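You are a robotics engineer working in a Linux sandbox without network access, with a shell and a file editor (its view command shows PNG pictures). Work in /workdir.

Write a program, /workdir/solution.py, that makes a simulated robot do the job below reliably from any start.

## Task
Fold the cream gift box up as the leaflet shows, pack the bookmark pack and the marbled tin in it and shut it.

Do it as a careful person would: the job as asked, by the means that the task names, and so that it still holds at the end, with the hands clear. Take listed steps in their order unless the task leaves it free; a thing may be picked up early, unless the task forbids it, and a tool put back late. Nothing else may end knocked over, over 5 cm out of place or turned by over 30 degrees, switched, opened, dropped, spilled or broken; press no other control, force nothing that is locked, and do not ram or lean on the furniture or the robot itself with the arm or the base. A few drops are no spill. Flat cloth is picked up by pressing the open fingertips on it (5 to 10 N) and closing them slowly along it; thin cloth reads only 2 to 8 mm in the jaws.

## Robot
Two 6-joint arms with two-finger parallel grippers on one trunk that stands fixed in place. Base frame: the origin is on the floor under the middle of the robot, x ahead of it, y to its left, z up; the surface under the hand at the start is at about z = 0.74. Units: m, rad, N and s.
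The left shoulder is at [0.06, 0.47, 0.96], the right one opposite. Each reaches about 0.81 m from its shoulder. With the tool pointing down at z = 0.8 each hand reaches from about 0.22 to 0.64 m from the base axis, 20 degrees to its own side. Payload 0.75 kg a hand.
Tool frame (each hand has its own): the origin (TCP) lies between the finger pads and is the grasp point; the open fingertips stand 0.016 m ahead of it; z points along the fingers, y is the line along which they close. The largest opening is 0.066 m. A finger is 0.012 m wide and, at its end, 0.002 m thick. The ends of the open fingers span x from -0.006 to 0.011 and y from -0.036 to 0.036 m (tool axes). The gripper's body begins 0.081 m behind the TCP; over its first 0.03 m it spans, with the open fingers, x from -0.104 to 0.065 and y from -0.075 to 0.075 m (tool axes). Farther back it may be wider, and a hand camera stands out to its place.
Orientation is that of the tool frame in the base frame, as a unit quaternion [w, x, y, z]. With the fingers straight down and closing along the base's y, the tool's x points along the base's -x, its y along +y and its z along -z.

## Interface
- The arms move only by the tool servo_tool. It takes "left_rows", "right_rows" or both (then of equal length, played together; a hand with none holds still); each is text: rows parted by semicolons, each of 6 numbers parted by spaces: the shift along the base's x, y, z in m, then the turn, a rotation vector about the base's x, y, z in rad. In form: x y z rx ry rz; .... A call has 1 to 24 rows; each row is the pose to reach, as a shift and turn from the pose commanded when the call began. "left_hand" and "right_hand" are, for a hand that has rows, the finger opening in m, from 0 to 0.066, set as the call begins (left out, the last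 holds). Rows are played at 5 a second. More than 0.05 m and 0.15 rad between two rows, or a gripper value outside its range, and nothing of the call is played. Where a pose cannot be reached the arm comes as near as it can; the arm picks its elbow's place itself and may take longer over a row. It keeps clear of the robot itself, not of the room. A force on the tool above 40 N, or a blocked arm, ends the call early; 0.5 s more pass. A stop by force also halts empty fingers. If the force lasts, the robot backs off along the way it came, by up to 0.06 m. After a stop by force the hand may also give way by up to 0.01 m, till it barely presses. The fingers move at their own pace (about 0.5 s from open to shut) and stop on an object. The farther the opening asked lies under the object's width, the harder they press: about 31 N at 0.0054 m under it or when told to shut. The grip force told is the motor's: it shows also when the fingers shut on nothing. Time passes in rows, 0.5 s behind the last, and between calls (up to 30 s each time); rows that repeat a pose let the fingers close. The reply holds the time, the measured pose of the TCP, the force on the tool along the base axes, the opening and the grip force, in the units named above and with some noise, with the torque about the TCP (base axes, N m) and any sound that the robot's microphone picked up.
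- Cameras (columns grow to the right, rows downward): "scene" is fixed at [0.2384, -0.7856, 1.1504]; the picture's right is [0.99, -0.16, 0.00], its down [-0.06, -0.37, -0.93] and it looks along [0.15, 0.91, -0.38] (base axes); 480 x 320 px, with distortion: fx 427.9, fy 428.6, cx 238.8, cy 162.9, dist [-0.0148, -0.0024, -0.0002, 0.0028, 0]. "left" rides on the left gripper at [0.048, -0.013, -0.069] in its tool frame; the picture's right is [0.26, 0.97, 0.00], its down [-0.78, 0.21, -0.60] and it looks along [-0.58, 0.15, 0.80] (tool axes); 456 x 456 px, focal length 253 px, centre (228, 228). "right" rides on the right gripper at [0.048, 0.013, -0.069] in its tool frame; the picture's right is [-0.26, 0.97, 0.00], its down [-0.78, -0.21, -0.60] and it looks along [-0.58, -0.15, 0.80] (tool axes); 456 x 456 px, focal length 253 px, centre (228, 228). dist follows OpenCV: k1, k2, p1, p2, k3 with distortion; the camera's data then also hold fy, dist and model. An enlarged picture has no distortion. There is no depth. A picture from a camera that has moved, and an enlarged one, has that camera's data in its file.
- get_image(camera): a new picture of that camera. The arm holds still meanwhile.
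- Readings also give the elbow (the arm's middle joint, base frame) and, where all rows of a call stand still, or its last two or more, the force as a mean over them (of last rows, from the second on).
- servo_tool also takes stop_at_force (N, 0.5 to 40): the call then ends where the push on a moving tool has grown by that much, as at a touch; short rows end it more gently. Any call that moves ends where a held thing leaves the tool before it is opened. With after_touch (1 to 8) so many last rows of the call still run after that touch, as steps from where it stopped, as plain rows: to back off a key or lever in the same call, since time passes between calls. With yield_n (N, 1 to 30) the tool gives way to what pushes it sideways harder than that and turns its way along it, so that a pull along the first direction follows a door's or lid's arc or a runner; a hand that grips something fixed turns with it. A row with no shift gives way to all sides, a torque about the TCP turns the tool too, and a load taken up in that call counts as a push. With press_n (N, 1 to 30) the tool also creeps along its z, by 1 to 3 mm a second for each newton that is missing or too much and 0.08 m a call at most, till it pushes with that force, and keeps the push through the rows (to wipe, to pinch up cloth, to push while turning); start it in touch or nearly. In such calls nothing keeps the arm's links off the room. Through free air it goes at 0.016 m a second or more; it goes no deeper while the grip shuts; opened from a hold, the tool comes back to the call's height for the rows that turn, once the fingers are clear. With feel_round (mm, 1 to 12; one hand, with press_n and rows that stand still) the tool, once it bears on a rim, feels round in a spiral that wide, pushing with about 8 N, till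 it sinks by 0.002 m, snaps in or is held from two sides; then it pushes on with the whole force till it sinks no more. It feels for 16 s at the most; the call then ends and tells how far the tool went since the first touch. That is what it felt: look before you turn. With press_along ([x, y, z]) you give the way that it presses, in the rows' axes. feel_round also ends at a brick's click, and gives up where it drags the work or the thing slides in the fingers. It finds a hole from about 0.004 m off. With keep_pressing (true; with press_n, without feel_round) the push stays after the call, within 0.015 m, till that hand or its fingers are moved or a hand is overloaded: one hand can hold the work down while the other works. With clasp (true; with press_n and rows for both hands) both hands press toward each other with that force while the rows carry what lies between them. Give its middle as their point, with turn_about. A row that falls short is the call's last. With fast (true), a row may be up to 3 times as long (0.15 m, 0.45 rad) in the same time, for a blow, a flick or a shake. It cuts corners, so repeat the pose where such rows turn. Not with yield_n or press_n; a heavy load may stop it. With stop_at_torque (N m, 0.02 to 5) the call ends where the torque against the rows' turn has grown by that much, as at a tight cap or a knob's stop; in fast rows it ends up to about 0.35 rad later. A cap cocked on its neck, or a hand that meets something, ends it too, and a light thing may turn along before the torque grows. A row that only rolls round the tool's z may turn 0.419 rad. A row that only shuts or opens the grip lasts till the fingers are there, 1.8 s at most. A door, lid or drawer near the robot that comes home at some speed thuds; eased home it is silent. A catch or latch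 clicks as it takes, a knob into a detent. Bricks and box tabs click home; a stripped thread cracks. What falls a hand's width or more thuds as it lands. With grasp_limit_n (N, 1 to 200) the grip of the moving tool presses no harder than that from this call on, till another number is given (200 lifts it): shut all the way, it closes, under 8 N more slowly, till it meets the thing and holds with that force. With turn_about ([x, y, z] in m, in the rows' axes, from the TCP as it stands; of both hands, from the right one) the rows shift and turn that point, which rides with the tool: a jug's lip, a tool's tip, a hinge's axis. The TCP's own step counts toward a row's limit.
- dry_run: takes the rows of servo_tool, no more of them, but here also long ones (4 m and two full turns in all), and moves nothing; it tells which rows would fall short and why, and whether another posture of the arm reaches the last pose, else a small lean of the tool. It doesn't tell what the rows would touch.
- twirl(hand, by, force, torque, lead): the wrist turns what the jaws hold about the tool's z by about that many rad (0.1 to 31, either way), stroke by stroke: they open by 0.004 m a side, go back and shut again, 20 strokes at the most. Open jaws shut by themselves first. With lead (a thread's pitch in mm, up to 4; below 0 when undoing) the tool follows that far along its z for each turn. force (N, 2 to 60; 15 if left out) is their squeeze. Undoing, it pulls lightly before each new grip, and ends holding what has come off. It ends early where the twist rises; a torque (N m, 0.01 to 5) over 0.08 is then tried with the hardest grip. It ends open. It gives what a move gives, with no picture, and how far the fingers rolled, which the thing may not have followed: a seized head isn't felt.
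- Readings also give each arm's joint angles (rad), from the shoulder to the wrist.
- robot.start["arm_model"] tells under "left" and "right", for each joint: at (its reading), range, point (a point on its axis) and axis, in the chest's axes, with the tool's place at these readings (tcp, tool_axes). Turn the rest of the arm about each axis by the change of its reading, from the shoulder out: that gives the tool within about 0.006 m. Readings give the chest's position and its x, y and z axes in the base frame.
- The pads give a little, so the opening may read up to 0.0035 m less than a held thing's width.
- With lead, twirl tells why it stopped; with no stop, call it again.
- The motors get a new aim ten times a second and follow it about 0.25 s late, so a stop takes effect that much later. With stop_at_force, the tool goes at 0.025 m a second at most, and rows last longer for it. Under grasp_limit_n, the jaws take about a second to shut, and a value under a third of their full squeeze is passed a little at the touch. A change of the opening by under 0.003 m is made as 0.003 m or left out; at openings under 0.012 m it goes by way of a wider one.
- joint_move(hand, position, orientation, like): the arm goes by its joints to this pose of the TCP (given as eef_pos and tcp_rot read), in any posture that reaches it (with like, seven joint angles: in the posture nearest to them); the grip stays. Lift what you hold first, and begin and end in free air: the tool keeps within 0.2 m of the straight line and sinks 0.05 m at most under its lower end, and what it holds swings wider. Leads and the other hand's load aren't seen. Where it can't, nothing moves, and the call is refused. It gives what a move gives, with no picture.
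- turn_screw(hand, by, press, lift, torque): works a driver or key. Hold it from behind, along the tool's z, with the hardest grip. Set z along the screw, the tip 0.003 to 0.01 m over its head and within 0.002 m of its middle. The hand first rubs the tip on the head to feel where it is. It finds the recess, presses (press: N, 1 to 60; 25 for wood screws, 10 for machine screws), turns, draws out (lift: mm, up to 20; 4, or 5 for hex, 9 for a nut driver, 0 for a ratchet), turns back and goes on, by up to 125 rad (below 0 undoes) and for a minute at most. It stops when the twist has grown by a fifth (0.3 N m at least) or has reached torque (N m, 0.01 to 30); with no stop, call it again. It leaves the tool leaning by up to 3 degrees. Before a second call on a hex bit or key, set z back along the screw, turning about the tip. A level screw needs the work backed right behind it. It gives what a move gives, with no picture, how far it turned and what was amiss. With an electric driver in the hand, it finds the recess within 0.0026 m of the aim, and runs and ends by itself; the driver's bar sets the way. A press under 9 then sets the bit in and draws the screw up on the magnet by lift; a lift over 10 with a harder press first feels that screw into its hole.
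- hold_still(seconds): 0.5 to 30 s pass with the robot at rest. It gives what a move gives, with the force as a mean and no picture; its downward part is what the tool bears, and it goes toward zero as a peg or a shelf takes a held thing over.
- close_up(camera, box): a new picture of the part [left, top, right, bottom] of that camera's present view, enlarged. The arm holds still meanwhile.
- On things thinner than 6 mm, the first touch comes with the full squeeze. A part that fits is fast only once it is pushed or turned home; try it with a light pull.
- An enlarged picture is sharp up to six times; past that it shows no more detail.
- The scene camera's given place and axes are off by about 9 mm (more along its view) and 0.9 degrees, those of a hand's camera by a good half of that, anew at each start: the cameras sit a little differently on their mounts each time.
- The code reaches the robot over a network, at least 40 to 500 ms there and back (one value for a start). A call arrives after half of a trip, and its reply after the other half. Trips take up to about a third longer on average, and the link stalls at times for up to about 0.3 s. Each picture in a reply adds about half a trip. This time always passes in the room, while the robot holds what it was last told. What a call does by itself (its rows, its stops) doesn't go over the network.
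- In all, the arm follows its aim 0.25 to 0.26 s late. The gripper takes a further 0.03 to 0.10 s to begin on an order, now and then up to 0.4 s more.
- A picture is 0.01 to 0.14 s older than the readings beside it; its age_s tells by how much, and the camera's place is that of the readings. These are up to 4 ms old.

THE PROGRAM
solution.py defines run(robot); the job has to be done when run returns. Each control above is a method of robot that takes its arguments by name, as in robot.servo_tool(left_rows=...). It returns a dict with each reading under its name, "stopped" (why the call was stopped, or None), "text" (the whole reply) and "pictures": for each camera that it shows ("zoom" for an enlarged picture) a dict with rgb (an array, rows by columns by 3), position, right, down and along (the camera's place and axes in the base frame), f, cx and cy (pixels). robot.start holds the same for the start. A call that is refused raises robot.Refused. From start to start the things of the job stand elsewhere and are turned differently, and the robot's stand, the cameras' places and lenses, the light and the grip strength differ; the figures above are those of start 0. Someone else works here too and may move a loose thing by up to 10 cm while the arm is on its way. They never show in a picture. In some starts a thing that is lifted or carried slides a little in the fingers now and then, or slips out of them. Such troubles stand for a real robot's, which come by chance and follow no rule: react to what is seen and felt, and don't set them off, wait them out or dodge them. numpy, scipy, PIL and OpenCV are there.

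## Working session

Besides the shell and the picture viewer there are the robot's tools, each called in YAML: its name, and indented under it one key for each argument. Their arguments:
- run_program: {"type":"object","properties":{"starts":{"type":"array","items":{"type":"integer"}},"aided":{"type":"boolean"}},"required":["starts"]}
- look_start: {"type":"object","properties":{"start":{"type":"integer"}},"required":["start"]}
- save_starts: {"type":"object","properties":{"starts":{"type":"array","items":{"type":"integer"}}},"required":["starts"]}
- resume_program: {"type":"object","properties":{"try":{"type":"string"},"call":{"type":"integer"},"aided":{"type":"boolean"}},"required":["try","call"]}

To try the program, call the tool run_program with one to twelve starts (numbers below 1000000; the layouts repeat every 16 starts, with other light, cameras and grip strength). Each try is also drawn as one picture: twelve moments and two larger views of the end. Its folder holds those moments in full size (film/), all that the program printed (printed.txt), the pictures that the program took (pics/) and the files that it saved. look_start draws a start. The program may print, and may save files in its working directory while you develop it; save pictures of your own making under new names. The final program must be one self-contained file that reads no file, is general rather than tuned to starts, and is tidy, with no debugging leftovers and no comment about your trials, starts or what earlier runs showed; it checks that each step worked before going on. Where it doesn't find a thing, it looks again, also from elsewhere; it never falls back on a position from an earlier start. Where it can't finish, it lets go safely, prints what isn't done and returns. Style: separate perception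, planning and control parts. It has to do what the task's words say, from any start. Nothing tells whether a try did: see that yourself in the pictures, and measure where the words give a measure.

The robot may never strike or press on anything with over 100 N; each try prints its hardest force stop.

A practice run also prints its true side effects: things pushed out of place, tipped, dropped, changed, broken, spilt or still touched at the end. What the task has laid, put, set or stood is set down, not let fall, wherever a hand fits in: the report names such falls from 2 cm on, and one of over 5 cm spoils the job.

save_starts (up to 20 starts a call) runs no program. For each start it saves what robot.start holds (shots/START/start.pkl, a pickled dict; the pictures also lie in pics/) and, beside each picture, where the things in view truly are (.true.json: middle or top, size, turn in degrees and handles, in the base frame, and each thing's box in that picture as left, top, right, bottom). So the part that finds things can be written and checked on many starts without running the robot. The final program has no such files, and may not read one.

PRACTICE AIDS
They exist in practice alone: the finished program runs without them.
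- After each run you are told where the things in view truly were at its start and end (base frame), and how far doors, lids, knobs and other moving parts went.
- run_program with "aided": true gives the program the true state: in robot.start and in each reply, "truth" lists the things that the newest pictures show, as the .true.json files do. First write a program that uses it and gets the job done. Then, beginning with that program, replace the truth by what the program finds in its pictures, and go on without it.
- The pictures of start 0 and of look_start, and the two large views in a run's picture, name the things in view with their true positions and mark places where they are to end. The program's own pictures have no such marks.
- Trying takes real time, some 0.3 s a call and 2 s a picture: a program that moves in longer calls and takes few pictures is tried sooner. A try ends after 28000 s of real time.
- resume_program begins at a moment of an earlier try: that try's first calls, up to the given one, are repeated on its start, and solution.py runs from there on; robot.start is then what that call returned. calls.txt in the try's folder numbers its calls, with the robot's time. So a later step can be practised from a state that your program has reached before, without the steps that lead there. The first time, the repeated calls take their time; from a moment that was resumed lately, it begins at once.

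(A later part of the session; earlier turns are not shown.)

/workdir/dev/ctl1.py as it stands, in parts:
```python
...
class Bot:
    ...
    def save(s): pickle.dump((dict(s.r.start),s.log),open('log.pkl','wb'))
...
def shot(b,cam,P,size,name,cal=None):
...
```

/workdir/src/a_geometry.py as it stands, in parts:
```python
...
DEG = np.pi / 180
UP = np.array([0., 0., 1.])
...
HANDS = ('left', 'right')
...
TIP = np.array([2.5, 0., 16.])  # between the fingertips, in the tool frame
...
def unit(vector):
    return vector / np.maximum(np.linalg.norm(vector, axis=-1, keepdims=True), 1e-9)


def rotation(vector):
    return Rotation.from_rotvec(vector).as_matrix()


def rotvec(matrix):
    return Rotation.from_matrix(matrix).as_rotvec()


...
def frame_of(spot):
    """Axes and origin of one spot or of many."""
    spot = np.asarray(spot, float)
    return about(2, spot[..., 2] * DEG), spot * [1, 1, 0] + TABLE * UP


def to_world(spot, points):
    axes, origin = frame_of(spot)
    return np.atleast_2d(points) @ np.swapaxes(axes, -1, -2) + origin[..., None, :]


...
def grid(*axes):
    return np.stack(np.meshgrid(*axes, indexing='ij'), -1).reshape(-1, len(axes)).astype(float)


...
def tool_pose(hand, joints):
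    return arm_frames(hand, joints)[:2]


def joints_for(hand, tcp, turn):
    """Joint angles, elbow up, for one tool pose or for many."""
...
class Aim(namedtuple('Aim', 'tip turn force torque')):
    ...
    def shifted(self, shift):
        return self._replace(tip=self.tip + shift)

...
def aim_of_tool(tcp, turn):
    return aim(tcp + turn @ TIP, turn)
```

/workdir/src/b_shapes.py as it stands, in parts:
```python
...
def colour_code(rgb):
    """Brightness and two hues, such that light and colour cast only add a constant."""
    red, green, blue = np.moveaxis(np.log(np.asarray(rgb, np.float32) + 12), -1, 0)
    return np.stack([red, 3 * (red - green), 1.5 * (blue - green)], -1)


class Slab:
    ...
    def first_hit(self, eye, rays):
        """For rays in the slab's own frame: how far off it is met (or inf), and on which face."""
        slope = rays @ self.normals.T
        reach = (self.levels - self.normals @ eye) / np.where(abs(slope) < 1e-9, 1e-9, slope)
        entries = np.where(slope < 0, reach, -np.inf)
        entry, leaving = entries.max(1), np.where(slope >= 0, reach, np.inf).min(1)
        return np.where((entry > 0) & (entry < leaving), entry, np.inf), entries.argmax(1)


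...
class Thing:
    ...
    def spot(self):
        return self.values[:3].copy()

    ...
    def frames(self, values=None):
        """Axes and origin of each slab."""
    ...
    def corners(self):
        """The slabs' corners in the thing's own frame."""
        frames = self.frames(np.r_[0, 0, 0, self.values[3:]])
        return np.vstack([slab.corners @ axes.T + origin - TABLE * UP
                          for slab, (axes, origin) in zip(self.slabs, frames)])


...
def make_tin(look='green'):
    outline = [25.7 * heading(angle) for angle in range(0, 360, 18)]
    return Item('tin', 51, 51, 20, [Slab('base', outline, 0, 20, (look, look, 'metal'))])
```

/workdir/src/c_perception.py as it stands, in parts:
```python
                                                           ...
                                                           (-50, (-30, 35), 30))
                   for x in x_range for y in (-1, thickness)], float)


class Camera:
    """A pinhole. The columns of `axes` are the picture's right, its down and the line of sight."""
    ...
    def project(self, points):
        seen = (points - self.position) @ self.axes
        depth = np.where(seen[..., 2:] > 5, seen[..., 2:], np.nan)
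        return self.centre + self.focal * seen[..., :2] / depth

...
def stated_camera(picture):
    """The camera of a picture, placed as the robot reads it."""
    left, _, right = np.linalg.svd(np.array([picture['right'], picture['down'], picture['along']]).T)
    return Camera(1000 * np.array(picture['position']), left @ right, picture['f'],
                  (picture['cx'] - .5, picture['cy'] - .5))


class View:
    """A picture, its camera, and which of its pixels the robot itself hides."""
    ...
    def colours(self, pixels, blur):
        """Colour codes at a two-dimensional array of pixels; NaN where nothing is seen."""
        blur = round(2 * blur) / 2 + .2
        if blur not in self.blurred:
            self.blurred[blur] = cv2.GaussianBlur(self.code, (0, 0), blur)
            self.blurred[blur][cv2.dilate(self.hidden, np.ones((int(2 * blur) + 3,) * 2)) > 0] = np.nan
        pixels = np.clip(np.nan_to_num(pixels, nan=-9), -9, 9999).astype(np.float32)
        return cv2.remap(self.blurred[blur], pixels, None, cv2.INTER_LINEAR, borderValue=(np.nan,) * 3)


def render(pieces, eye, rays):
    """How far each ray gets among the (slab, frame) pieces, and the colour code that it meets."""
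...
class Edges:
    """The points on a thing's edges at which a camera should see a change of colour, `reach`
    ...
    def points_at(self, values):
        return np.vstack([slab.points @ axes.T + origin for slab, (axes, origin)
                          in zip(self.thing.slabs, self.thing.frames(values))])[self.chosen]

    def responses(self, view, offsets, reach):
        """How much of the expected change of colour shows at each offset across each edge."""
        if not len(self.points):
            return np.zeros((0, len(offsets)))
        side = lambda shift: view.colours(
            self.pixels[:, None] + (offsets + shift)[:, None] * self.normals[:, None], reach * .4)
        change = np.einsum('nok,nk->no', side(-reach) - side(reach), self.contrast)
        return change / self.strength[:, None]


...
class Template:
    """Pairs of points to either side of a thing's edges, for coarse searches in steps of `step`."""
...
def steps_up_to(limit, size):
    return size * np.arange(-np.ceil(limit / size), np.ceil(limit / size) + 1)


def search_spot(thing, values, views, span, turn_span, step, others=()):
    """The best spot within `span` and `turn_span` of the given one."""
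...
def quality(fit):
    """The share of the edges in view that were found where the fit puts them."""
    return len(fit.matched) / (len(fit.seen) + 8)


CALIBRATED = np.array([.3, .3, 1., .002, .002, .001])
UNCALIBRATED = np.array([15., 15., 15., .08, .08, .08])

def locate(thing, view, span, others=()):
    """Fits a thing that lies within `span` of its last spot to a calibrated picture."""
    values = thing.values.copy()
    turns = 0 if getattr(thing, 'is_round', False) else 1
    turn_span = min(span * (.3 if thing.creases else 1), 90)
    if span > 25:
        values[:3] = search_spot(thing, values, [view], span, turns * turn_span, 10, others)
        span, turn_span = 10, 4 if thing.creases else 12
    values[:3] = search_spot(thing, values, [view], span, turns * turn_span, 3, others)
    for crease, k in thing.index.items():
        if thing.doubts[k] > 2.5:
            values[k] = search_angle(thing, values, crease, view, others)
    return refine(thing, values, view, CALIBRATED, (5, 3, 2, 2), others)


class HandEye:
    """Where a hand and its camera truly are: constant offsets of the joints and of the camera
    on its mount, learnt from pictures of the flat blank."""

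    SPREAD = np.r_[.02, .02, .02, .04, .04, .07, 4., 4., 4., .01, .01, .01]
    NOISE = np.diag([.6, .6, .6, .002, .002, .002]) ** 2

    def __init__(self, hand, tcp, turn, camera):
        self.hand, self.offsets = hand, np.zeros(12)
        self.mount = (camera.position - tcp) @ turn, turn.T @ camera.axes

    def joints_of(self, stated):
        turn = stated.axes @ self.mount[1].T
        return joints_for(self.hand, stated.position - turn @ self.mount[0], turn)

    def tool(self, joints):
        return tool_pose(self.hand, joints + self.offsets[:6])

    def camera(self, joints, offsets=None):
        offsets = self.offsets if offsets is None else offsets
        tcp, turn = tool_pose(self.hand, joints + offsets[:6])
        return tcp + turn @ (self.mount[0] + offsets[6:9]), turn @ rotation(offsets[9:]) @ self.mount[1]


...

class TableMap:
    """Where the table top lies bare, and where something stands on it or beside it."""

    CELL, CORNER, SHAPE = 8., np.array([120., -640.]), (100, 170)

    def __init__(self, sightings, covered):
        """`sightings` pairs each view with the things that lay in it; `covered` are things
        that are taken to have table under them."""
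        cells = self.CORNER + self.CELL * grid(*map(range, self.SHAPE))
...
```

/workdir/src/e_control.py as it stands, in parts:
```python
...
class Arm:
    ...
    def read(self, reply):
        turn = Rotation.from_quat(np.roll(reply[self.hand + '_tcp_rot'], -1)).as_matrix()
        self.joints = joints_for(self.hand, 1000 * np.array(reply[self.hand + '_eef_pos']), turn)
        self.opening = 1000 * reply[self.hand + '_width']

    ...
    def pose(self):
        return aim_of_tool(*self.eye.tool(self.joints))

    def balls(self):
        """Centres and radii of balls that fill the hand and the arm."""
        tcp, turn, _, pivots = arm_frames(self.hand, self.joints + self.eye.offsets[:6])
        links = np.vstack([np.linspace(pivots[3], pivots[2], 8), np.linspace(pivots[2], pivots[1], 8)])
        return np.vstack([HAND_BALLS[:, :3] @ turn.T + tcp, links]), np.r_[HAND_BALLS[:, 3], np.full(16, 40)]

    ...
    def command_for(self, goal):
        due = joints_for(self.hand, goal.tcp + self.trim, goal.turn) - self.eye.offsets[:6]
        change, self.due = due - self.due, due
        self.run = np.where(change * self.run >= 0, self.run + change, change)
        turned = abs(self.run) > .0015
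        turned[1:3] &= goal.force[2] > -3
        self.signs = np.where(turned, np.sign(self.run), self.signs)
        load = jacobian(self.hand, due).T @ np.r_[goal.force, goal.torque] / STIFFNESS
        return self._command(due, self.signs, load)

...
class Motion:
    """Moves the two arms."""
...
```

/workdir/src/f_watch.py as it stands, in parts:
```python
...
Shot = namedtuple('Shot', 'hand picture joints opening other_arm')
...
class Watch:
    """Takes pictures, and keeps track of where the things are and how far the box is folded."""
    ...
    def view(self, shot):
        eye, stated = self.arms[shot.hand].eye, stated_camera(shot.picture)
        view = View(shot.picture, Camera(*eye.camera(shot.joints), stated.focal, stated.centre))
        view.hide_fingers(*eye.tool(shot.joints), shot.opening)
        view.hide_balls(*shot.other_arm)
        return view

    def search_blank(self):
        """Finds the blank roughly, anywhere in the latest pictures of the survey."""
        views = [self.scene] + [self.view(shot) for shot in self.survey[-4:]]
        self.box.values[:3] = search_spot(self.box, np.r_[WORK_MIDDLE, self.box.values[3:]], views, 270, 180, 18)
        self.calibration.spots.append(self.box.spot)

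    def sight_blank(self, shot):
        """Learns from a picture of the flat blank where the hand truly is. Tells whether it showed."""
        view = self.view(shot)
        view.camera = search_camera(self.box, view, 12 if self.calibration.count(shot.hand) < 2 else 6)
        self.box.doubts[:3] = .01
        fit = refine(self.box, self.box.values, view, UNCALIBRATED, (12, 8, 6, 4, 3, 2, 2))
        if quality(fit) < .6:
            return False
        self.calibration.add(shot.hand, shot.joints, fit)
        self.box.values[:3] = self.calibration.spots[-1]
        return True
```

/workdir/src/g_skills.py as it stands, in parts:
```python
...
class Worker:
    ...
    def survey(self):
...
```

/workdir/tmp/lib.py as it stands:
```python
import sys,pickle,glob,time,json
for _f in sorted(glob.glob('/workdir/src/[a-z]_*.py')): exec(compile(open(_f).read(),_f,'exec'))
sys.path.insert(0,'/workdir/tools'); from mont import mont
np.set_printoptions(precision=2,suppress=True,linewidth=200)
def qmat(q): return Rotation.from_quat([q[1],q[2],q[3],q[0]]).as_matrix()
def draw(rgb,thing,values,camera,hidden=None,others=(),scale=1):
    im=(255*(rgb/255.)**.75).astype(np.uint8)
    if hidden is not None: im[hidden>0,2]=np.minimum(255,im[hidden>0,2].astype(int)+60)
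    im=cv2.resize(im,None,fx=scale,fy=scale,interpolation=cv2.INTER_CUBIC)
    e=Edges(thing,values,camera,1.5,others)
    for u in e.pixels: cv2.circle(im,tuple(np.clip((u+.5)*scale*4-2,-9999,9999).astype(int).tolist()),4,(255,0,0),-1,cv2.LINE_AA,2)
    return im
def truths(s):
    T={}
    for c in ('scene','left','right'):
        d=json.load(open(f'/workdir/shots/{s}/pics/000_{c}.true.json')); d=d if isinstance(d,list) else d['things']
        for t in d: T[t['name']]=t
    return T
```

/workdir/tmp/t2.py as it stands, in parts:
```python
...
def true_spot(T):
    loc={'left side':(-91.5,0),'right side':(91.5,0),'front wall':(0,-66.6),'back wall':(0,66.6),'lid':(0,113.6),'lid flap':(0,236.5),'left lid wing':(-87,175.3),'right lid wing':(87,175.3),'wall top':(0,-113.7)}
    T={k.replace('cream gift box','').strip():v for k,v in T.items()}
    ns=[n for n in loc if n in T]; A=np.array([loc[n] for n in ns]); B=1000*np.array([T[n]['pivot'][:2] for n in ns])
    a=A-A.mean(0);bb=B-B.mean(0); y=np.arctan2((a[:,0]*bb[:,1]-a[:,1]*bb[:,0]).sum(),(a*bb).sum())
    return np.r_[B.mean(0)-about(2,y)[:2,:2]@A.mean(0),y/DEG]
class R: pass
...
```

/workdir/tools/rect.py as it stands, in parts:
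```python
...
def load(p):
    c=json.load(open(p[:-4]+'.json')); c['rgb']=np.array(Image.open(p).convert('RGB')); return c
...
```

```bash
cd /workdir && python3 - <<'EOF'
s=open('src/c_perception.py').read()
a=s.index('CALIBRATED = np.array([.3'); b=s.index('def locate(')
s=s[:a]+'''# How far a camera may be off: its place, and its turn in rad.
CALIBRATED = np.array([2., 2., 2., .005, .005, .004])
UNCALIBRATED = np.array([15., 15., 15., .08, .08, .08])


'''+s[b:]
a=s.index('class HandEye:'); b=s.index('class TableMap:')
s=s[:a]+'''def camera_by_fingers(pictures, camera):
    """Where a hand's camera sits in the tool frame, told by the outline of the open fingers."""
    brightness = np.mean([colour_code(picture['rgb'])[..., 0] for picture in pictures], 0)
    points, outward = [], []
    for outline in (FINGERTIP, FINGERTIP * [1, -1, 1]):
        pixels = camera.project(outline)
        for k in range(3):
            normal = unit((pixels[k + 1] - pixels[k])[::-1] * [1, -1])
            points.append(np.linspace(outline[k], outline[k + 1], 12)[2:-2])
            outward += [normal * np.sign(normal @ (pixels[k] - pixels.mean(0)))] * 8
    shift = np.zeros(3)
    for span, step, blur in ((18, 2, 3), (3, .6, 1.2), (.6, .2, .8)):
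        shifts = shift + grid(*[steps_up_to(span, step)] * 3)
        pixels, blurred = camera.project(np.vstack(points) - shifts[:, None]), cv2.GaussianBlur(brightness, (0, 0), blur)
        outside, inside = (cv2.remap(blurred, np.float32(pixels + side * blur * np.array(outward)), None, cv2.INTER_LINEAR)
                           for side in (1, -1))
        shift = shifts[np.minimum(outside - inside, 1).sum(1).argmax()]
    return camera.position + shift


class HandEye:
    """Where a hand and its camera truly are. `errors` holds each joint's offset, how that grows
    with its angle, and the camera's turn on its mount; `bias` is what the latest look adds."""

    SPREAD = np.r_[.02, .02, .02, .04, .04, .07, .01, .01, .01, .004, .008, .002, .01, .01, .01]
    USUAL_JOINTS = np.array([0., .6, 1.1, 0., 1.3, 0.])

    def __init__(self, hand, tcp, turn, camera):
        self.hand, self.errors, self.bias = hand, np.zeros(len(self.SPREAD)), np.zeros(3)
        self.mount = Camera((camera.position - tcp) @ turn, turn.T @ camera.axes, camera.focal, camera.centre)
        self.camera_place = self.mount.position

    def joints_of(self, stated):
        turn = stated.axes @ self.mount.axes.T
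        return joints_for(self.hand, stated.position - turn @ self.mount.position, turn)

    def offsets(self, joints):
        return self.errors[:6] + self.errors[6:12] * (joints - self.USUAL_JOINTS)

    def tool(self, joints):
        return tool_pose(self.hand, joints + self.offsets(joints))

    def camera(self, joints):
        (tcp, turn), tilt = self.tool(joints), rotation(self.errors[12:])
        return Camera(tcp + turn @ (TIP + tilt @ (self.camera_place - TIP)), turn @ tilt @ self.mount.axes,
                      self.mount.focal, self.mount.centre)

    def settle(self, joints, found):
        """Takes in where a picture showed the camera to be."""
        due, tip = self.camera(joints), aim_of_tool(*self.tool(joints)).tip
        self.bias = found.position + found.axes @ due.axes.T @ (tip - due.position) - tip


class Calibration:
    """Finds both hands' errors, and the spots at which the blank lay, from all its sightings."""

    NOISE = np.diag([.8, .8, .8, .003, .003, .002]) ** 2

    def __init__(self, eyes):
        self.eyes, self.spots, self.sightings = eyes, [], []

    def count(self, hand):
        return sum(sighting[0] == hand for sighting in self.sightings)

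    def add(self, hand, joints, fit):
        """Takes in where the camera was found to be, from the blank at its latest spot."""
        axes, origin = frame_of(fit.values[:3])
        whitening = np.linalg.inv(np.linalg.cholesky(fit.camera_covariance + self.NOISE))
        self.sightings.append((hand, joints, len(self.spots) - 1, whitening,
                               (fit.camera.position - origin) @ axes, axes.T @ fit.camera.axes))
        start = np.concatenate([self.eyes[hand].errors for hand in HANDS] + self.spots)
        self._adopt(least_squares(self._misfits, start, args=(np.array(self.spots),), x_scale='jac',
                                  loss='soft_l1', f_scale=2).x)

    def _adopt(self, state):
        count = len(HandEye.SPREAD)
        self.eyes['left'].errors, self.eyes['right'].errors, spots = np.split(state, [count, 2 * count])
        self.spots = list(spots.reshape(-1, 3))

    def _misfits(self, state, guesses):
        self._adopt(state)
        misfits = [eye.errors / eye.SPREAD for eye in self.eyes.values()] + list((self.spots - guesses) / 100)
        for hand, joints, k, whitening, position, axes in self.sightings:
            due, (turn, origin) = self.eyes[hand].camera(joints), frame_of(self.spots[k])
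            misfits.append(whitening @ np.r_[origin + turn @ position - due.position, rotvec(turn @ axes @ due.axes.T)])
        return np.concatenate(misfits)


'''+s[b:]
s=s.replace('''                   for x in x_range for y in (-1, thickness)], float)
''','''                   for x in x_range for y in (-1, thickness)], float)
# The outline of an open finger's end, as the hand's camera sees it.
FINGERTIP = np.array([(15.3, 43.3, -14), (9.5, 32.1, 13.7), (.2, 31.6, 12.7), (-9, 34, -14)])
''')
open('src/c_perception.py','w').write(s)

s=open('src/e_control.py').read()
s=s.replace("return aim_of_tool(*self.eye.tool(self.joints))","return aim_of_tool(*self.eye.tool(self.joints)).shifted(self.eye.bias)")
s=s.replace("self.joints + self.eye.offsets[:6])","self.joints + self.eye.offsets(self.joints))")
s=s.replace("""        due = joints_for(self.hand, goal.tcp + self.trim, goal.turn) - self.eye.offsets[:6]
""","""        true = joints_for(self.hand, goal.tcp + self.trim - self.eye.bias, goal.turn)
        due = true - self.eye.offsets(true)
""")
open('src/e_control.py','w').write(s)

s=open('src/f_watch.py').read()
s=s.replace("""        eye, stated = self.arms[shot.hand].eye, stated_camera(shot.picture)
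        view = View(shot.picture, Camera(*eye.camera(shot.joints), stated.focal, stated.centre))
""","""        eye = self.arms[shot.hand].eye
        view = View(shot.picture, eye.camera(shot.joints))
""")
s=s.replace("""        view = self.view(shot)
        view.camera = search""","""        eye = self.arms[shot.hand].eye
        self.survey.append(shot)
        eye.camera_place = camera_by_fingers([s.picture for s in self.survey if s.hand == shot.hand], eye.mount)
        view = self.view(shot)
        view.camera = search""")
open('src/f_watch.py','w').write(s)
EOF
cat > tmp/t10.py <<'EOF'
import sys; sys.path.insert(0,'/workdir/tmp')
from t2 import *
F=pickle.load(open('tmp/fing.pkl','rb'))
for k in (0,2,7,10,12,15):
    d=pickle.load(open(f'runs/058_start{k}/survey.pkl','rb')); r=R(); r.start=d['start']; m=Motion(r); w=Watch(m); sp=true_spot(d['truth']); w.search_blank(); t=time.time()
    for i,s in enumerate(d['shots'][2:]):
        s=Shot(*s)
        if abs(s.joints[3])>2.9 or (k==0 and s.hand=='left' and i>2): continue
        ok=w.sight_blank(s); e=m.arms[s.hand].eye
        #print(s.hand[0],ok,e.camera_place-e.mount.position,w.box.spot-sp)
    print(k,'err',w.box.spot-sp,'%.1fs'%(time.time()-t))
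    for h in HANDS:
        e=m.arms[h].eye; print('  ',e.camera_place-e.mount.position,F[k,h][0]-e.mount.position,e.errors/DEG)
EOF
python3 tmp/t10.py
```

```text
0 err [-3.58 -0.95  0.47] 2.1s
   [-2.4  1.8  3.4] [-3.17  2.65  5.47] [ 0.33  0.07 -0.26 -1.14  1.38 -1.84 -0.16 -0.15  0.03 -0.04 -0.14 -0.    0.02  0.46 -0.04]
   [-3.4  0.  -0.2] [-1.29  0.28 -2.32] [ 0.65 -0.27  0.83 -0.45 -1.06 -1.13 -0.07  0.01 -0.07 -0.03 -0.13  0.01  0.27 -0.56 -0.02]
2 err [ 0.45 -7.46 -0.58] 4.1s
   [ 6.8 -3.8 -6. ] [ 6.47 -2.63 -7.21] [-1.48  0.37 -0.36  1.41 -0.48  1.26 -0.29 -0.36 -0.18 -0.04 -0.22 -0.03  0.24 -0.12  0.01]
   [ 0.6 -1.  -0.4] [-1.66  0.13  3.9 ] [ 0.48  0.11  0.45 -2.56  0.61 -1.8  -0.18 -0.42  0.05 -0.01 -0.05 -0.    0.07  0.41 -0.05]
7 err [-9.92  1.62  0.34] 3.7s
   [ 1.8 -0.4 -4.6] [-1.52 -1.79 -0.72] [ 0.31  0.11  0.14 -0.7   3.11  0.13 -0.42 -0.3  -0.29  0.04 -0.16  0.02  0.3   0.23 -0.  ]
   [-5.  -0.8 11. ] [-5.3  -0.47 13.49] [ 1.59  0.39 -0.   -1.54 -0.32  1.78 -0.41 -0.48 -0.39 -0.04 -0.18  0.01 -0.1   0.14  0.02]
10 err [-5.77  0.13  0.06] 4.4s
   [ 3.2  0.4 -4.6] [ 4.37  0.18 -5.98] [-0.9   0.22  0.21  2.54  1.11 -1.55 -0.22 -0.4  -0.24  0.09 -0.08  0.02  0.49 -0.19 -0.02]
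   [-0.8 -3.8  3. ] [ 2.93 -3.52  0.34] [ 0.06 -0.06  0.19  0.67  0.95 -0.45 -0.2  -0.22 -0.19 -0.1   0.02  0.02 -0.09 -0.23  0.  ]
12 err [-0.11  1.19  0.44] 3.9s
   [-3.   5.4 -2.8] [-2.82  4.24 -3.4 ] [ 0.76  0.23 -0.31 -1.72  1.17  4.55 -0.13 -0.26 -0.11 -0.04 -0.07 -0.   -0.45  0.17  0.06]
   [ 1.8  1.8 -2.6] [ 1.3   3.16 -3.02] [ 0.54  0.07  0.03 -0.02 -0.92  2.86 -0.25 -0.39 -0.22  0.06 -0.12 -0.04  0.13  0.29  0.03]
15 err [-0.51  1.2   0.08] 3.4s
   [ 2.   4.4 -2.4] [ 2.21  5.08 -4.42] [ 0.51 -0.21  0.57 -1.26 -0.17 -5.19 -0.07 -0.3  -0.28 -0.05 -0.05  0.02 -0.01  0.19 -0.1 ]
   [0.6 1.8 0.4] [ 2.31  2.41 -0.  ] [-0.33 -0.35  0.32  2.83 -0.65  2.75 -0.3  -0.39 -0.33  0.02 -0.2   0.    0.12 -0.59  0.04]
```

```bash
cd /workdir && cat dev/e28.py dev/e29.py; python3 - <<'EOF'
import sys; sys.path.insert(0,'/workdir/tmp')
from lib import *
for s in range(16):
    T=truths(s)
    print(s,[(n[:4],np.round(np.array(T[n]['centre'][:2])*1000),T[n].get('yaw')) for n in ('cream gift box','bookmark pack','marbled tin') if n in T])
print([ (k,v) for k,v in T.items() if k in ('cream gift box','bookmark pack','marbled tin','cream gift box lid')])
EOF
```

```text
def run(robot):
    b=restore(robot,'055_start12',290); b.call('get_image',camera='scene'); h='left'; g='right'
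    try:
        frame(b); p,R=b.a[h].goal[:2]; ew=b.Y@[0,1.,0]
        b.move(left=[(p+Z*.01,R),(p+Z*.04+ew*.02,R),(p+Z*.09+ew*.04,R)],step=.008); say(b,'off',h)
        for i in range(3):
            b.call('hold_still',seconds=4); say(b,'wait',h); print(b.T['lid']['now'],b.T['back wall']['now'])
        shot(b,'scene',W(b,0,-30,60),0.1,'home')
    finally: b.save()
import re
def run(robot):
    b=Bot(robot); park(b,'right'); h='left'; first=True
    for y in (0.0,0.1,0.22):
      for nm,yv,ln in (('y=+x',(1,0),0),('y=-x',(-1,0),0),('y=+y',(0,1),0),('y=+x lean-x20',(1,0),20),('y=+y lean-x20',(0,1),20),('y=+y lean-x35',(0,1),35)):
        for z in (0.745,0.83):
            R=rv([0,-ln*D,0])@down(np.array([yv[0],yv[1],0.])); p0,R0=b.a[h].cmd; rows=[]
            xs=np.arange(.40,.165,-.01)
            for x in xs:
                p=tip([x,y,z],R)[0]; rows.append(' '.join('%.4f'%v for v in np.r_[p-p0,logR(R@R0.T)]))
            try: t=robot.dry_run(left_rows=';'.join(rows))['text']
            except Exception as e: t=str(e)
            if first: print(t); first=False
            print(y,nm,z,t[:150].replace('\n',' | '))
0 [('crea', array([370., 105.]), -176.0), ('book', array([ 539., -246.]), 161.0), ('marb', array([ 386., -243.]), 3.0)]
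1 [('crea', array([377.,   7.]), -35.0), ('book', array([ 484., -275.]), 56.0), ('marb', array([ 303., -230.]), -14.0)]
2 [('crea', array([523., 286.]), -48.0), ('book', array([488.,  33.]), 137.0), ('marb', array([349.,  45.]), -93.0)]
3 [('crea', array([452., 147.]), -165.0), ('book', array([ 258., -233.]), -144.0), ('marb', array([ 582., -269.]), -146.0)]
4 [('crea', array([434.,  26.]), -26.0), ('book', array([ 569., -234.]), 89.0), ('marb', array([ 411., -240.]), -14.0)]
5 [('crea', array([522., 221.]), -16.0), ('book', array([480., -10.]), -91.0), ('marb', array([350.,  49.]), -18.0)]
6 [('crea', array([478.,  50.]), -28.0), ('book', array([ 583., -241.]), 134.0), ('marb', array([ 423., -223.]), -40.0)]
7 [('crea', array([532., 281.]), -23.0), ('book', array([537., -24.]), -117.0), ('marb', array([352.,  87.]), -172.0)]
8 [('crea', array([390., -10.]), -25.0), ('book', array([ 311., -255.]), 165.0), ('marb', array([ 498., -228.]), -101.0)]
9 [('crea', array([414.,  30.]), -13.0), ('book', array([ 540., -271.]), -121.0), ('marb', array([ 328., -308.]), -54.0)]
10 [('crea', array([504., 131.]), 164.0), ('book', array([ 597., -312.]), -127.0), ('marb', array([ 619., -211.]), 50.0)]
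11 [('crea', array([447.,  14.]), -18.0), ('book', array([ 624., -247.]), -49.0), ('marb', array([ 427., -264.]), 122.0)]
12 [('crea', array([387.,  29.]), 2.0), ('book', array([ 295., -261.]), -161.0), ('marb', array([ 390., -251.]), 44.0)]
13 [('crea', array([530., 281.]), -38.0), ('book', array([529., -24.]), 117.0), ('marb', array([366.,  40.]), -156.0)]
14 [('crea', array([401.,  61.]), 3.0), ('book', array([ 429., -280.]), 19.0), ('marb', array([ 334., -260.]), -5.0)]
15 [('crea', array([318., -36.]), -26.0), ('book', array([ 537., -243.]), -124.0), ('marb', array([ 398., -278.]), -24.0)]
[('cream gift box', {'name': 'cream gift box', 'centre': [0.318, -0.036, 0.741], 'size': [0.183, 0.133, 0.003], 'yaw': -26.0, 'tilt': 0, 'foot_top_z': [0.74, 0.743], 'box': [371, 0, 456, 104]}), ('bookmark pack', {'name': 'bookmark pack', 'centre': [0.537, -0.243, 0.749], 'size': [0.042, 0.1, 0.018], 'yaw': -124.0, 'tilt': 0, 'foot_top_z': [0.74, 0.758], 'box': [279, 197, 326, 258]}), ('marbled tin', {'name': 'marbled tin', 'centre': [0.398, -0.278, 0.75], 'size': [0.051, 0.051, 0.02], 'yaw': -24.0, 'tilt': 0, 'foot_top_z': [0.74, 0.76], 'box': [241, 134, 282, 176]}), ('cream gift box lid', {'name': 'cream gift box lid', 'centre': [0.394, 0.122, 0.741], 'moves': 'turns', 'axis': [0.9, -0.43, 0.0], 'pivot': [0.368, 0.067, 0.741], 'now': -0.0, 'shut_open': [90.0, 0.0]})]
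```

```bash
cd /workdir && cat > tmp/t11.py <<'EOF'
import sys; sys.path.insert(0,'/workdir/tmp')
from t2 import *
ims=[]
for k in (0,2,7,10,12,15):
    d=pickle.load(open(f'runs/058_start{k}/survey.pkl','rb')); r=R(); r.start=d['start']; m=Motion(r); w=Watch(m); sp=true_spot(d['truth']); w.search_blank()
    for i,s in enumerate(d['shots'][2:]):
        s=Shot(*s)
        if abs(s.joints[3])>2.9 or (k==0 and s.hand=='left' and i>2): continue
        ok=w.sight_blank(s)
    views=[w.view(s) for s in w.survey]; T=truths(k)
    for item,nm in zip(w.items,('bookmark pack','marbled tin')):
        t=time.time()
        item.values[:]=search_spot(item,np.array([440.,-60,0]),views[-8:],330,0 if item.is_round else 90,9,[w.box])
        t1=time.time()-t; c=item.values.copy()
        tr=np.r_[np.array(T[nm]['centre'][:2])*1000,T[nm]['yaw']]; o=[]
        for v in views:
            if np.isfinite(v.colours(v.camera.project(to_world(item.spot,[0,0,18]))[None],1)).all():
                f=locate(item,v,20,[w.box]); o.append('%.2f/%d %s'%(quality(f),len(f.seen),np.round(f.values[:2]-tr[:2])))
        print(k,nm,c,tr,'%.1fs'%t1,*o)
    t=time.time(); g=TableMap([(v,[w.box]+w.items) for v in views],[w.box]+w.items); print(time.time()-t)
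    im=np.zeros(g.SHAPE+(3,),np.uint8); im[g.table]=(90,140,120); im[g.standing]=(150,60,60)
    for th in [w.box]+w.items:
        for p in to_world(th.spot,th.corners()): im[tuple(((p[:2]-g.CORNER)/g.CELL).round().astype(int))]=255
    ims.append(cv2.resize(im[::-1,::-1],None,fx=3,fy=3,interpolation=0))
from PIL import Image
Image.fromarray(np.vstack([np.hstack(ims[i:i+2]) for i in (0,2,4)])).save('tmp/v.png')
EOF
python3 tmp/t11.py
```

```text
0 bookmark pack [ 539.   -240.    -18.05] [ 539. -246.  161.] 3.5s 0.89/74 [-2.  2.] 0.90/80 [-1.  1.] 0.86/80 [1. 1.] 0.88/74 [-2.  1.]Traceback (most recent call last):
  File "/workdir/tmp/t11.py", line 13, in <module>
    item.values[:]=search_spot(item,np.array([440.,-60,0]),views[-8:],330,0 if item.is_round else 90,9,[w.box])
                   ~~~~~~~~~~~^^^^^^^^^^^^^^^^^^^^^^^^^^^^^^^^^^^^^^^^^^^^^^^^^^^^^^^^^^^^^^^^^^^^^^^^^^^^^^^^^
  File "/workdir/src/c_perception.py", line 165, in search_spot
    return template.best(values[:3] + grid(shifts, shifts, turns), place, views)
           ~~~~~~~~~~~~~^^^^^^^^^^^^^^^^^^^^^^^^^^^^^^^^^^^^^^^^^^^^^^^^^^^^^^^^
  File "/workdir/src/c_perception.py", line 149, in best
    first, second = (view.colours(view.camera.project(side), blur) for side in sides)
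    ^^^^^^^^^^^^^
  File "/workdir/src/c_perception.py", line 149, in <genexpr>
    first, second = (view.colours(view.camera.project(side), blur) for side in sides)
                     ~~~~~~~~~~~~^^^^^^^^^^^^^^^^^^^^^^^^^^^^^^^^^
  File "/workdir/src/c_perception.py", line 68, in colours
    return cv2.remap(self.blurred[blur], pixels, None, cv2.INTER_LINEAR, borderValue=(np.nan,) * 3)
           ~~~~~~~~~^^^^^^^^^^^^^^^^^^^^^^^^^^^^^^^^^^^^^^^^^^^^^^^^^^^^^^^^^^^^^^^^^^^^^^^^^^^^^^^
cv2.error: OpenCV(4.12.0) /io/opencv/modules/imgproc/src/imgwarp.cpp:1703: error: (-215:Assertion failed) !_map1.empty() in function 'remap'
```

View /workdir/tmp/v.png

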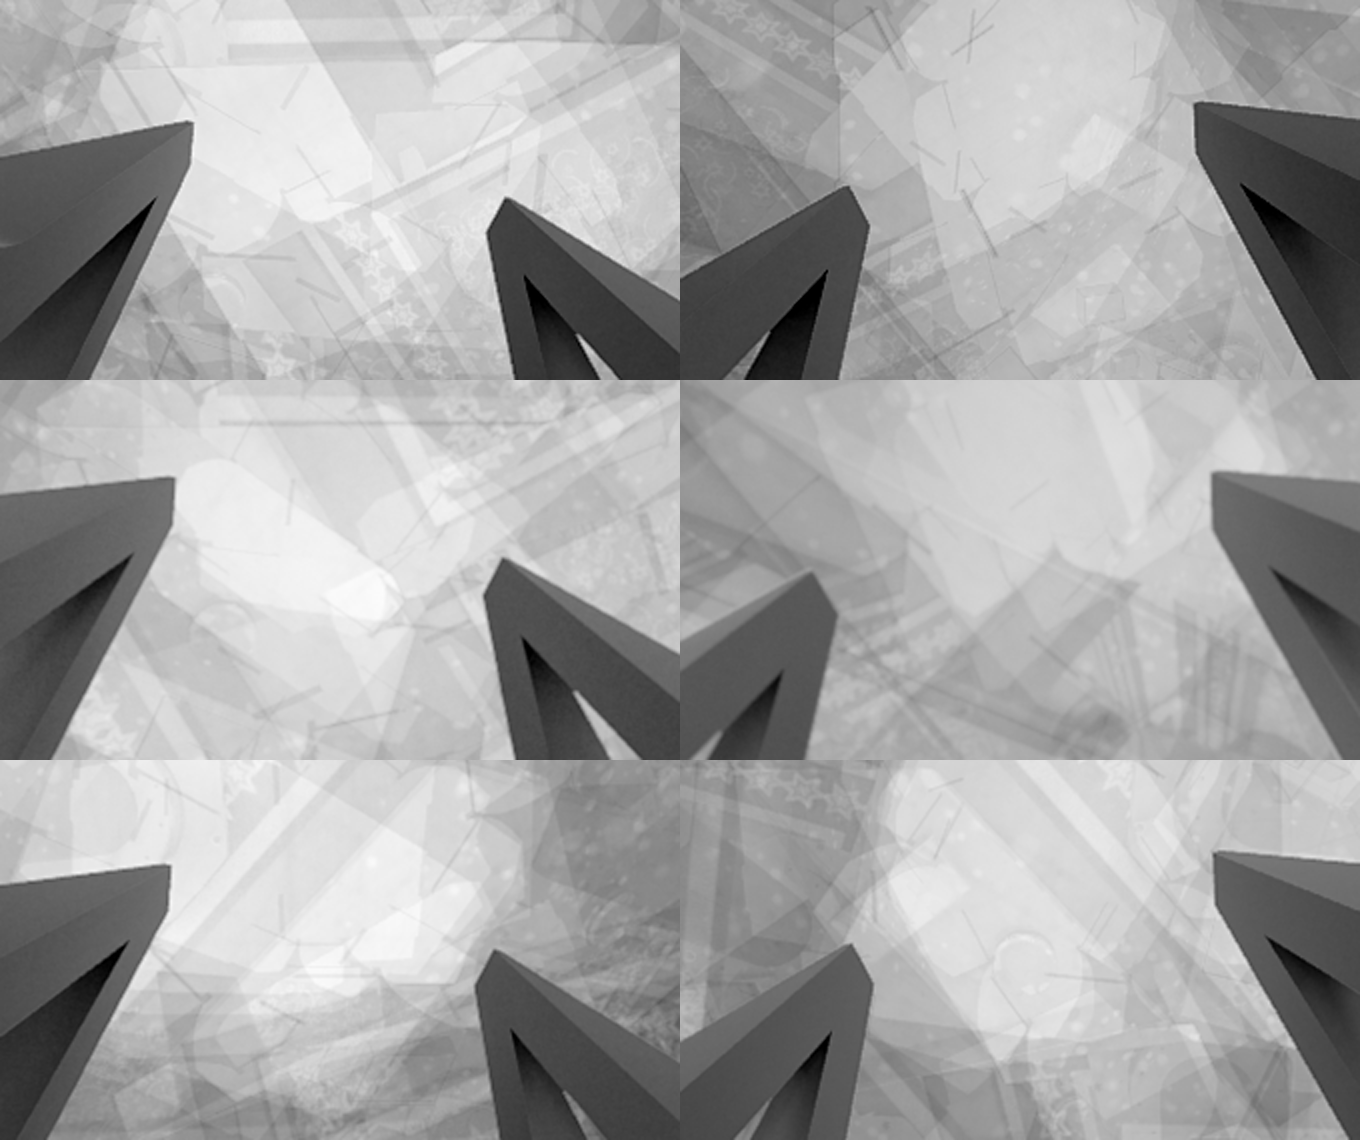

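```bash
cd /workdir && python3 - <<'EOF'
import sys; sys.path.insert(0,'/workdir/tmp')
from lib import *
t=make_tin(); s=t.slabs[0]; print(s.points[:3],s.normals[:4],s.levels[:4],s.codes[:3])
v=np.array([440.,-60,0]); eye=to_world(v,600*UP)[0]
T=Template(t,v,eye,9,200); print(T.sides[0].shape)
print(steps_up_to(0,9/DEG/30))
EOF
```

```text
[[25.07  3.97  0.  ]
 [25.07  3.97 20.  ]
 [22.62 11.52  0.  ]] [[ 0.    0.    1.  ]
 [-0.   -0.   -1.  ]
 [ 0.99  0.16  0.  ]
 [ 0.89  0.45  0.  ]] [20.    0.   25.38 25.38] [[ 4.2  -2.15 -0.96]
 [ 4.2  -2.15 -0.96]
 [ 4.13 -0.36 -0.13]]
(0, 3)
[-0.]
```

```bash
cd /workdir && python3 - <<'EOF'
import sys; sys.path.insert(0,'/workdir/tmp')
from lib import *
t=make_tin(); v=np.array([440.,-60,0]); eye=to_world(v,600*UP)[0]
s=t.slabs[0]; ax,o=t.frames(v)[0]
rays=unit(np.array([[0,0,20.],[10,0,20],[20,3,20],[30,0,20]])+o-eye)
print(s.first_hit((eye-o)@ax,rays@ax), render([(s,(ax,o))],eye,rays))
print(s.levels, s.normals@((eye-o)@ax))
EOF
```

```text
(array([580.  , 580.09, 580.35,    inf]), array([0, 0, 0, 0])) (array([580.  , 580.09, 580.35,    inf]), array([[ 4.2 , -2.15, -0.96],
       [ 4.2 , -2.15, -0.96],
       [ 4.2 , -2.15, -0.96],
       [ 4.56, -0.46, -0.07]], dtype=float32))
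[20.    0.   25.38 25.38 25.38 25.38 25.38 25.38 25.38 25.38 25.38 25.38 25.38 25.38 25.38 25.38 25.38 25.38 25.38 25.38 25.38 25.38] [ 600. -600.    0.    0.    0.    0.    0.    0.    0.    0.    0.    0.    0.    0.    0.    0.    0.    0.    0.    0.    0.    0.]
```

```bash
cd /workdir && python3 - <<'EOF'
import sys; sys.path.insert(0,'/workdir/tmp')
from lib import *
thing=make_tin(); values=np.array([440.,-60,0]); eye=to_world(values,600*UP)[0]
middle=to_world(values,[0,0,0])[0]; sight=unit(middle-eye); right=unit(np.cross(sight,[0,1,0])); camera=Camera(eye,np.stack([right,np.cross(sight,right),sight],1),600.)
e=Edges(thing,values,camera,7.2); print(len(e.points))
e.chosen=slice(None); points=e.points_at(values); px=camera.project(points); d,c=render(list(zip(thing.slabs,thing.frames(values))),eye,camera.rays(px))
print(np.c_[px,d,np.linalg.norm(points-eye,axis=1)][:6])
EOF
```

```text
0
[[ 25.07  -3.97    inf 600.54]
 [ 25.94  -4.11    inf 580.56]
 [ 22.62 -11.52    inf 600.54]
 [ 23.4  -11.92    inf 580.56]
 [ 17.95 -17.95    inf 600.54]
 [ 18.57 -18.57    inf 580.56]]
```

```bash
cd /workdir && python3 - <<'EOF'
import sys; sys.path.insert(0,'/workdir/tmp')
from lib import *
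thing=make_tin(); values=np.array([440.,-60,0]); eye=to_world(values,600*UP)[0]
middle=to_world(values,[0,0,0])[0]; sight=unit(middle-eye); right=unit(np.cross(sight,[0,1,0])); camera=Camera(eye,np.stack([right,np.cross(sight,right),sight],1),600.)
print(camera.axes, camera.rays(np.array([[25.,-4]]))*600, eye)
s=thing.slabs[0]; r=camera.rays(np.array([[25.,-4]])); sl=r@s.normals.T; print(sl*100, (s.levels-s.normals@[0,0,600])/sl)
print(s.first_hit(np.array([0,0,600.]),r))
EOF
```

```text
[[ 1.  0.  0.]
 [-0. -1.  0.]
 [ 0. -0. -1.]] [[  24.98    4.   -599.47]] [ 440.  -60. 1340.]
[[-99.91  99.91   4.22   4.01   3.41   2.48   1.31   0.01  -1.3   -2.47  -3.41  -4.01  -4.22  -4.01  -3.41  -2.48  -1.31  -0.01   1.3    2.47   3.41   4.01]] [[    580.52     600.53     602.09     632.75     743.37    1022.12    1939.    382126.94   -1957.9    -1026.56    -745.08    -633.4     -602.09    -632.75    -743.37   -1022.12   -1939.
  -382126.94    1957.9     1026.56     745.08     633.4 ]]
(array([580.52]), array([0]))
```

```bash
cd /workdir && python3 - <<'EOF'
s=open('src/b_shapes.py').read()
s=s.replace("""        slope = rays @ self.normals.T
        reach = (self.levels - self.normals @ eye) / np.where(abs(slope) < 1e-9, 1e-9, slope)
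""","""        slope = rays @ self.normals.T + 1e-9
        reach = (self.levels - self.normals @ eye) / slope
""")
open('src/b_shapes.py','w').write(s)
s=open('src/c_perception.py').read()
s=s.replace("""        blur = round(2 * blur) / 2 + .2
""","""        if not pixels.size:
            return np.zeros(pixels.shape[:2] + (3,))
        blur = round(2 * blur) / 2 + .2
""")
s=s.replace("""        if not len(self.points):
            return np.zeros((0, len(offsets)))
""","")
open('src/c_perception.py','w').write(s)
EOF
python3 tmp/t11.py
```

```text
0 bookmark pack [ 539.   -240.    -18.05] [ 539. -246.  161.] 3.6s 0.89/74 [-2.  2.] 0.90/80 [-1.  1.] 0.86/80 [1. 1.] 0.88/74 [-2.  1.]
0 marbled tin [ 386. -240.    0.] [ 386. -243.    3.] 0.1s 0.39/28 [0. 2.] 0.61/30 [-3. -4.] 0.36/28 [-1. -4.] 0.24/21 [-6. -0.]
0.47012853622436523
2 bookmark pack [485.    30.   -45.12] [488.  33. 137.] 3.6s 0.83/70 [ 2. -3.] 0.89/80 [-0. -4.] 0.69/37 [-0. -7.] 0.88/74 [-1. -4.] 0.87/68 [-1. -5.] 0.90/74 [-1. -5.] 0.90/80 [-1. -5.]
2 marbled tin [350.  39.   0.] [349.  45. -93.] 0.1s 0.44/28 [ 3. -4.] 0.53/30 [-3. -4.] 0.54/29 [-3. -5.] 0.53/26 [-3. -6.] 0.54/16 [ 0. -7.] 0.65/23 [-3. -4.]
0.7606148719787598
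7 bookmark pack [530.   -15.    63.17] [ 537.  -24. -117.] 3.7s 0.86/80 [-7.  6.] 0.89/80 [-8.  5.] 0.88/80 [-6.  5.]
7 marbled tin [341.  93.   0.] [ 352.   87. -172.] 0.1s 0.49/29 [-9.  4.] 0.53/22 [-10.   1.] 0.29/27 [-9.  4.] 0.39/20 [-9.  2.] 0.60/22 [-10.   2.]
0.6842601299285889
10 bookmark pack [ 593.   -312.     54.15] [ 597. -312. -127.] 4.0s 0.86/80 [-6. -2.] 0.85/80 [-8.  2.] 0.80/57 [-6.  2.] 0.83/80 [-7.  2.] 0.88/80 [-7. -1.] 0.84/74 [-6.  2.]
10 marbled tin [ 611. -213.    0.] [ 619. -211.   50.] 0.1s 0.50/30 [-5. -4.] 0.71/30 [-6. -4.] 0.45/21 [-0.  0.] 0.55/30 [-9. -1.] 0.47/30 [-2.  1.] 0.49/29 [-7. -1.] 0.50/30 [-1. -0.] 0.51/29 [-5. -1.]
0.7782120704650879
12 bookmark pack [ 296.   -258.     18.05] [ 295. -261. -161.] 4.1s 0.90/80 [2. 3.] 0.86/61 [3. 4.] 0.88/72 [2. 4.] 0.90/80 [2. 4.] 0.54/20 [0. 3.] 0.85/60 [2. 2.]
12 marbled tin [ 395. -249.    0.] [ 390. -251.   44.] 0.1s 0.50/30 [-0.  0.] 0.60/12 [1. 2.] 0.62/18 [-0.  1.] 0.50/30 [ 0. -0.] 0.47/28 [4. 6.] 0.37/27 [-0. -1.]
0.7225151062011719
15 bookmark pack [ 539.   -240.     54.15] [ 537. -243. -124.] 4.0s 0.83/56 [-1.  4.] 0.84/80 [-3.  5.] 0.75/48 [-1.  4.] 0.85/80 [-3.  5.] 0.86/80 [-4.  5.] 0.85/80 [-0.  5.]
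15 marbled tin [ 395. -276.    0.] [ 398. -278.  -24.] 0.1s 0.49/29 [1. 1.] 0.48/19 [4. 4.] 0.61/30 [-1. -1.] 0.49/29 [-1.  0.] 0.49/29 [ 0. -1.] 0.47/24 [-2.  1.]
0.6949326992034912
```

View /workdir/tmp/v.png

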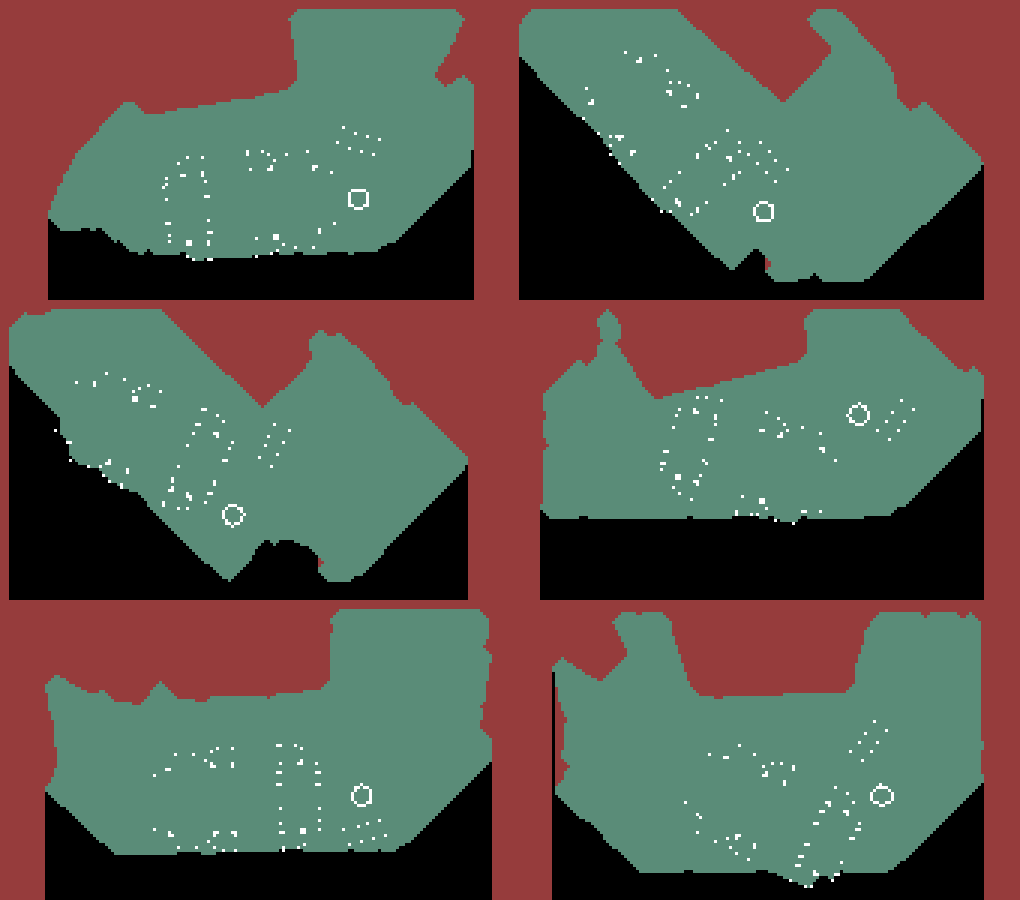

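```bash
cd /workdir && cat > tmp/t12.py <<'EOF'
import sys; sys.path.insert(0,'/workdir/tmp')
from t2 import *
ims=[]; S={}
for k in (0,2,7,10,12,15):
    d=pickle.load(open(f'runs/058_start{k}/survey.pkl','rb')); r=R(); r.start=d['start']; m=Motion(r); w=Watch(m); w.search_blank()
    for i,s in enumerate(d['shots'][2:]):
        s=Shot(*s)
        if abs(s.joints[3])>2.9 or (k==0 and s.hand=='left' and i>2): continue
        ok=w.sight_blank(s)
    views=[w.view(s) for s in w.survey]; item=w.items[1]
    item.values[:]=search_spot(item,np.array([440.,-60,0]),views[-8:],330,0,9,[w.box]); row=[]; S[k]=[item.values.copy()]
    for s,v in zip(w.survey,views):
        u=v.camera.project(to_world(item.spot,[0,0,14]))
        if np.isfinite(v.colours(u[None],1)).all():
            S[k].append((s.picture['rgb'],v.camera.position,v.camera.axes,v.hidden))
            h=45*253/np.linalg.norm(v.camera.position-to_world(item.spot,[0,0,14])); sc=100/h
            row.append(cv2.warpAffine(s.picture['rgb'],np.array([[sc,0,100-sc*u[0,0]],[0,sc,100-sc*u[0,1]]]),(200,200),flags=cv2.INTER_CUBIC))
    ims.append(np.hstack((row+[0*row[0]]*6)[:6]))
pickle.dump(S,open('tmp/tins.pkl','wb'))
from PIL import Image
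Image.fromarray(np.vstack(ims)).save('tmp/v.png')
EOF
python3 tmp/t12.py
```

```text
(no output)
```

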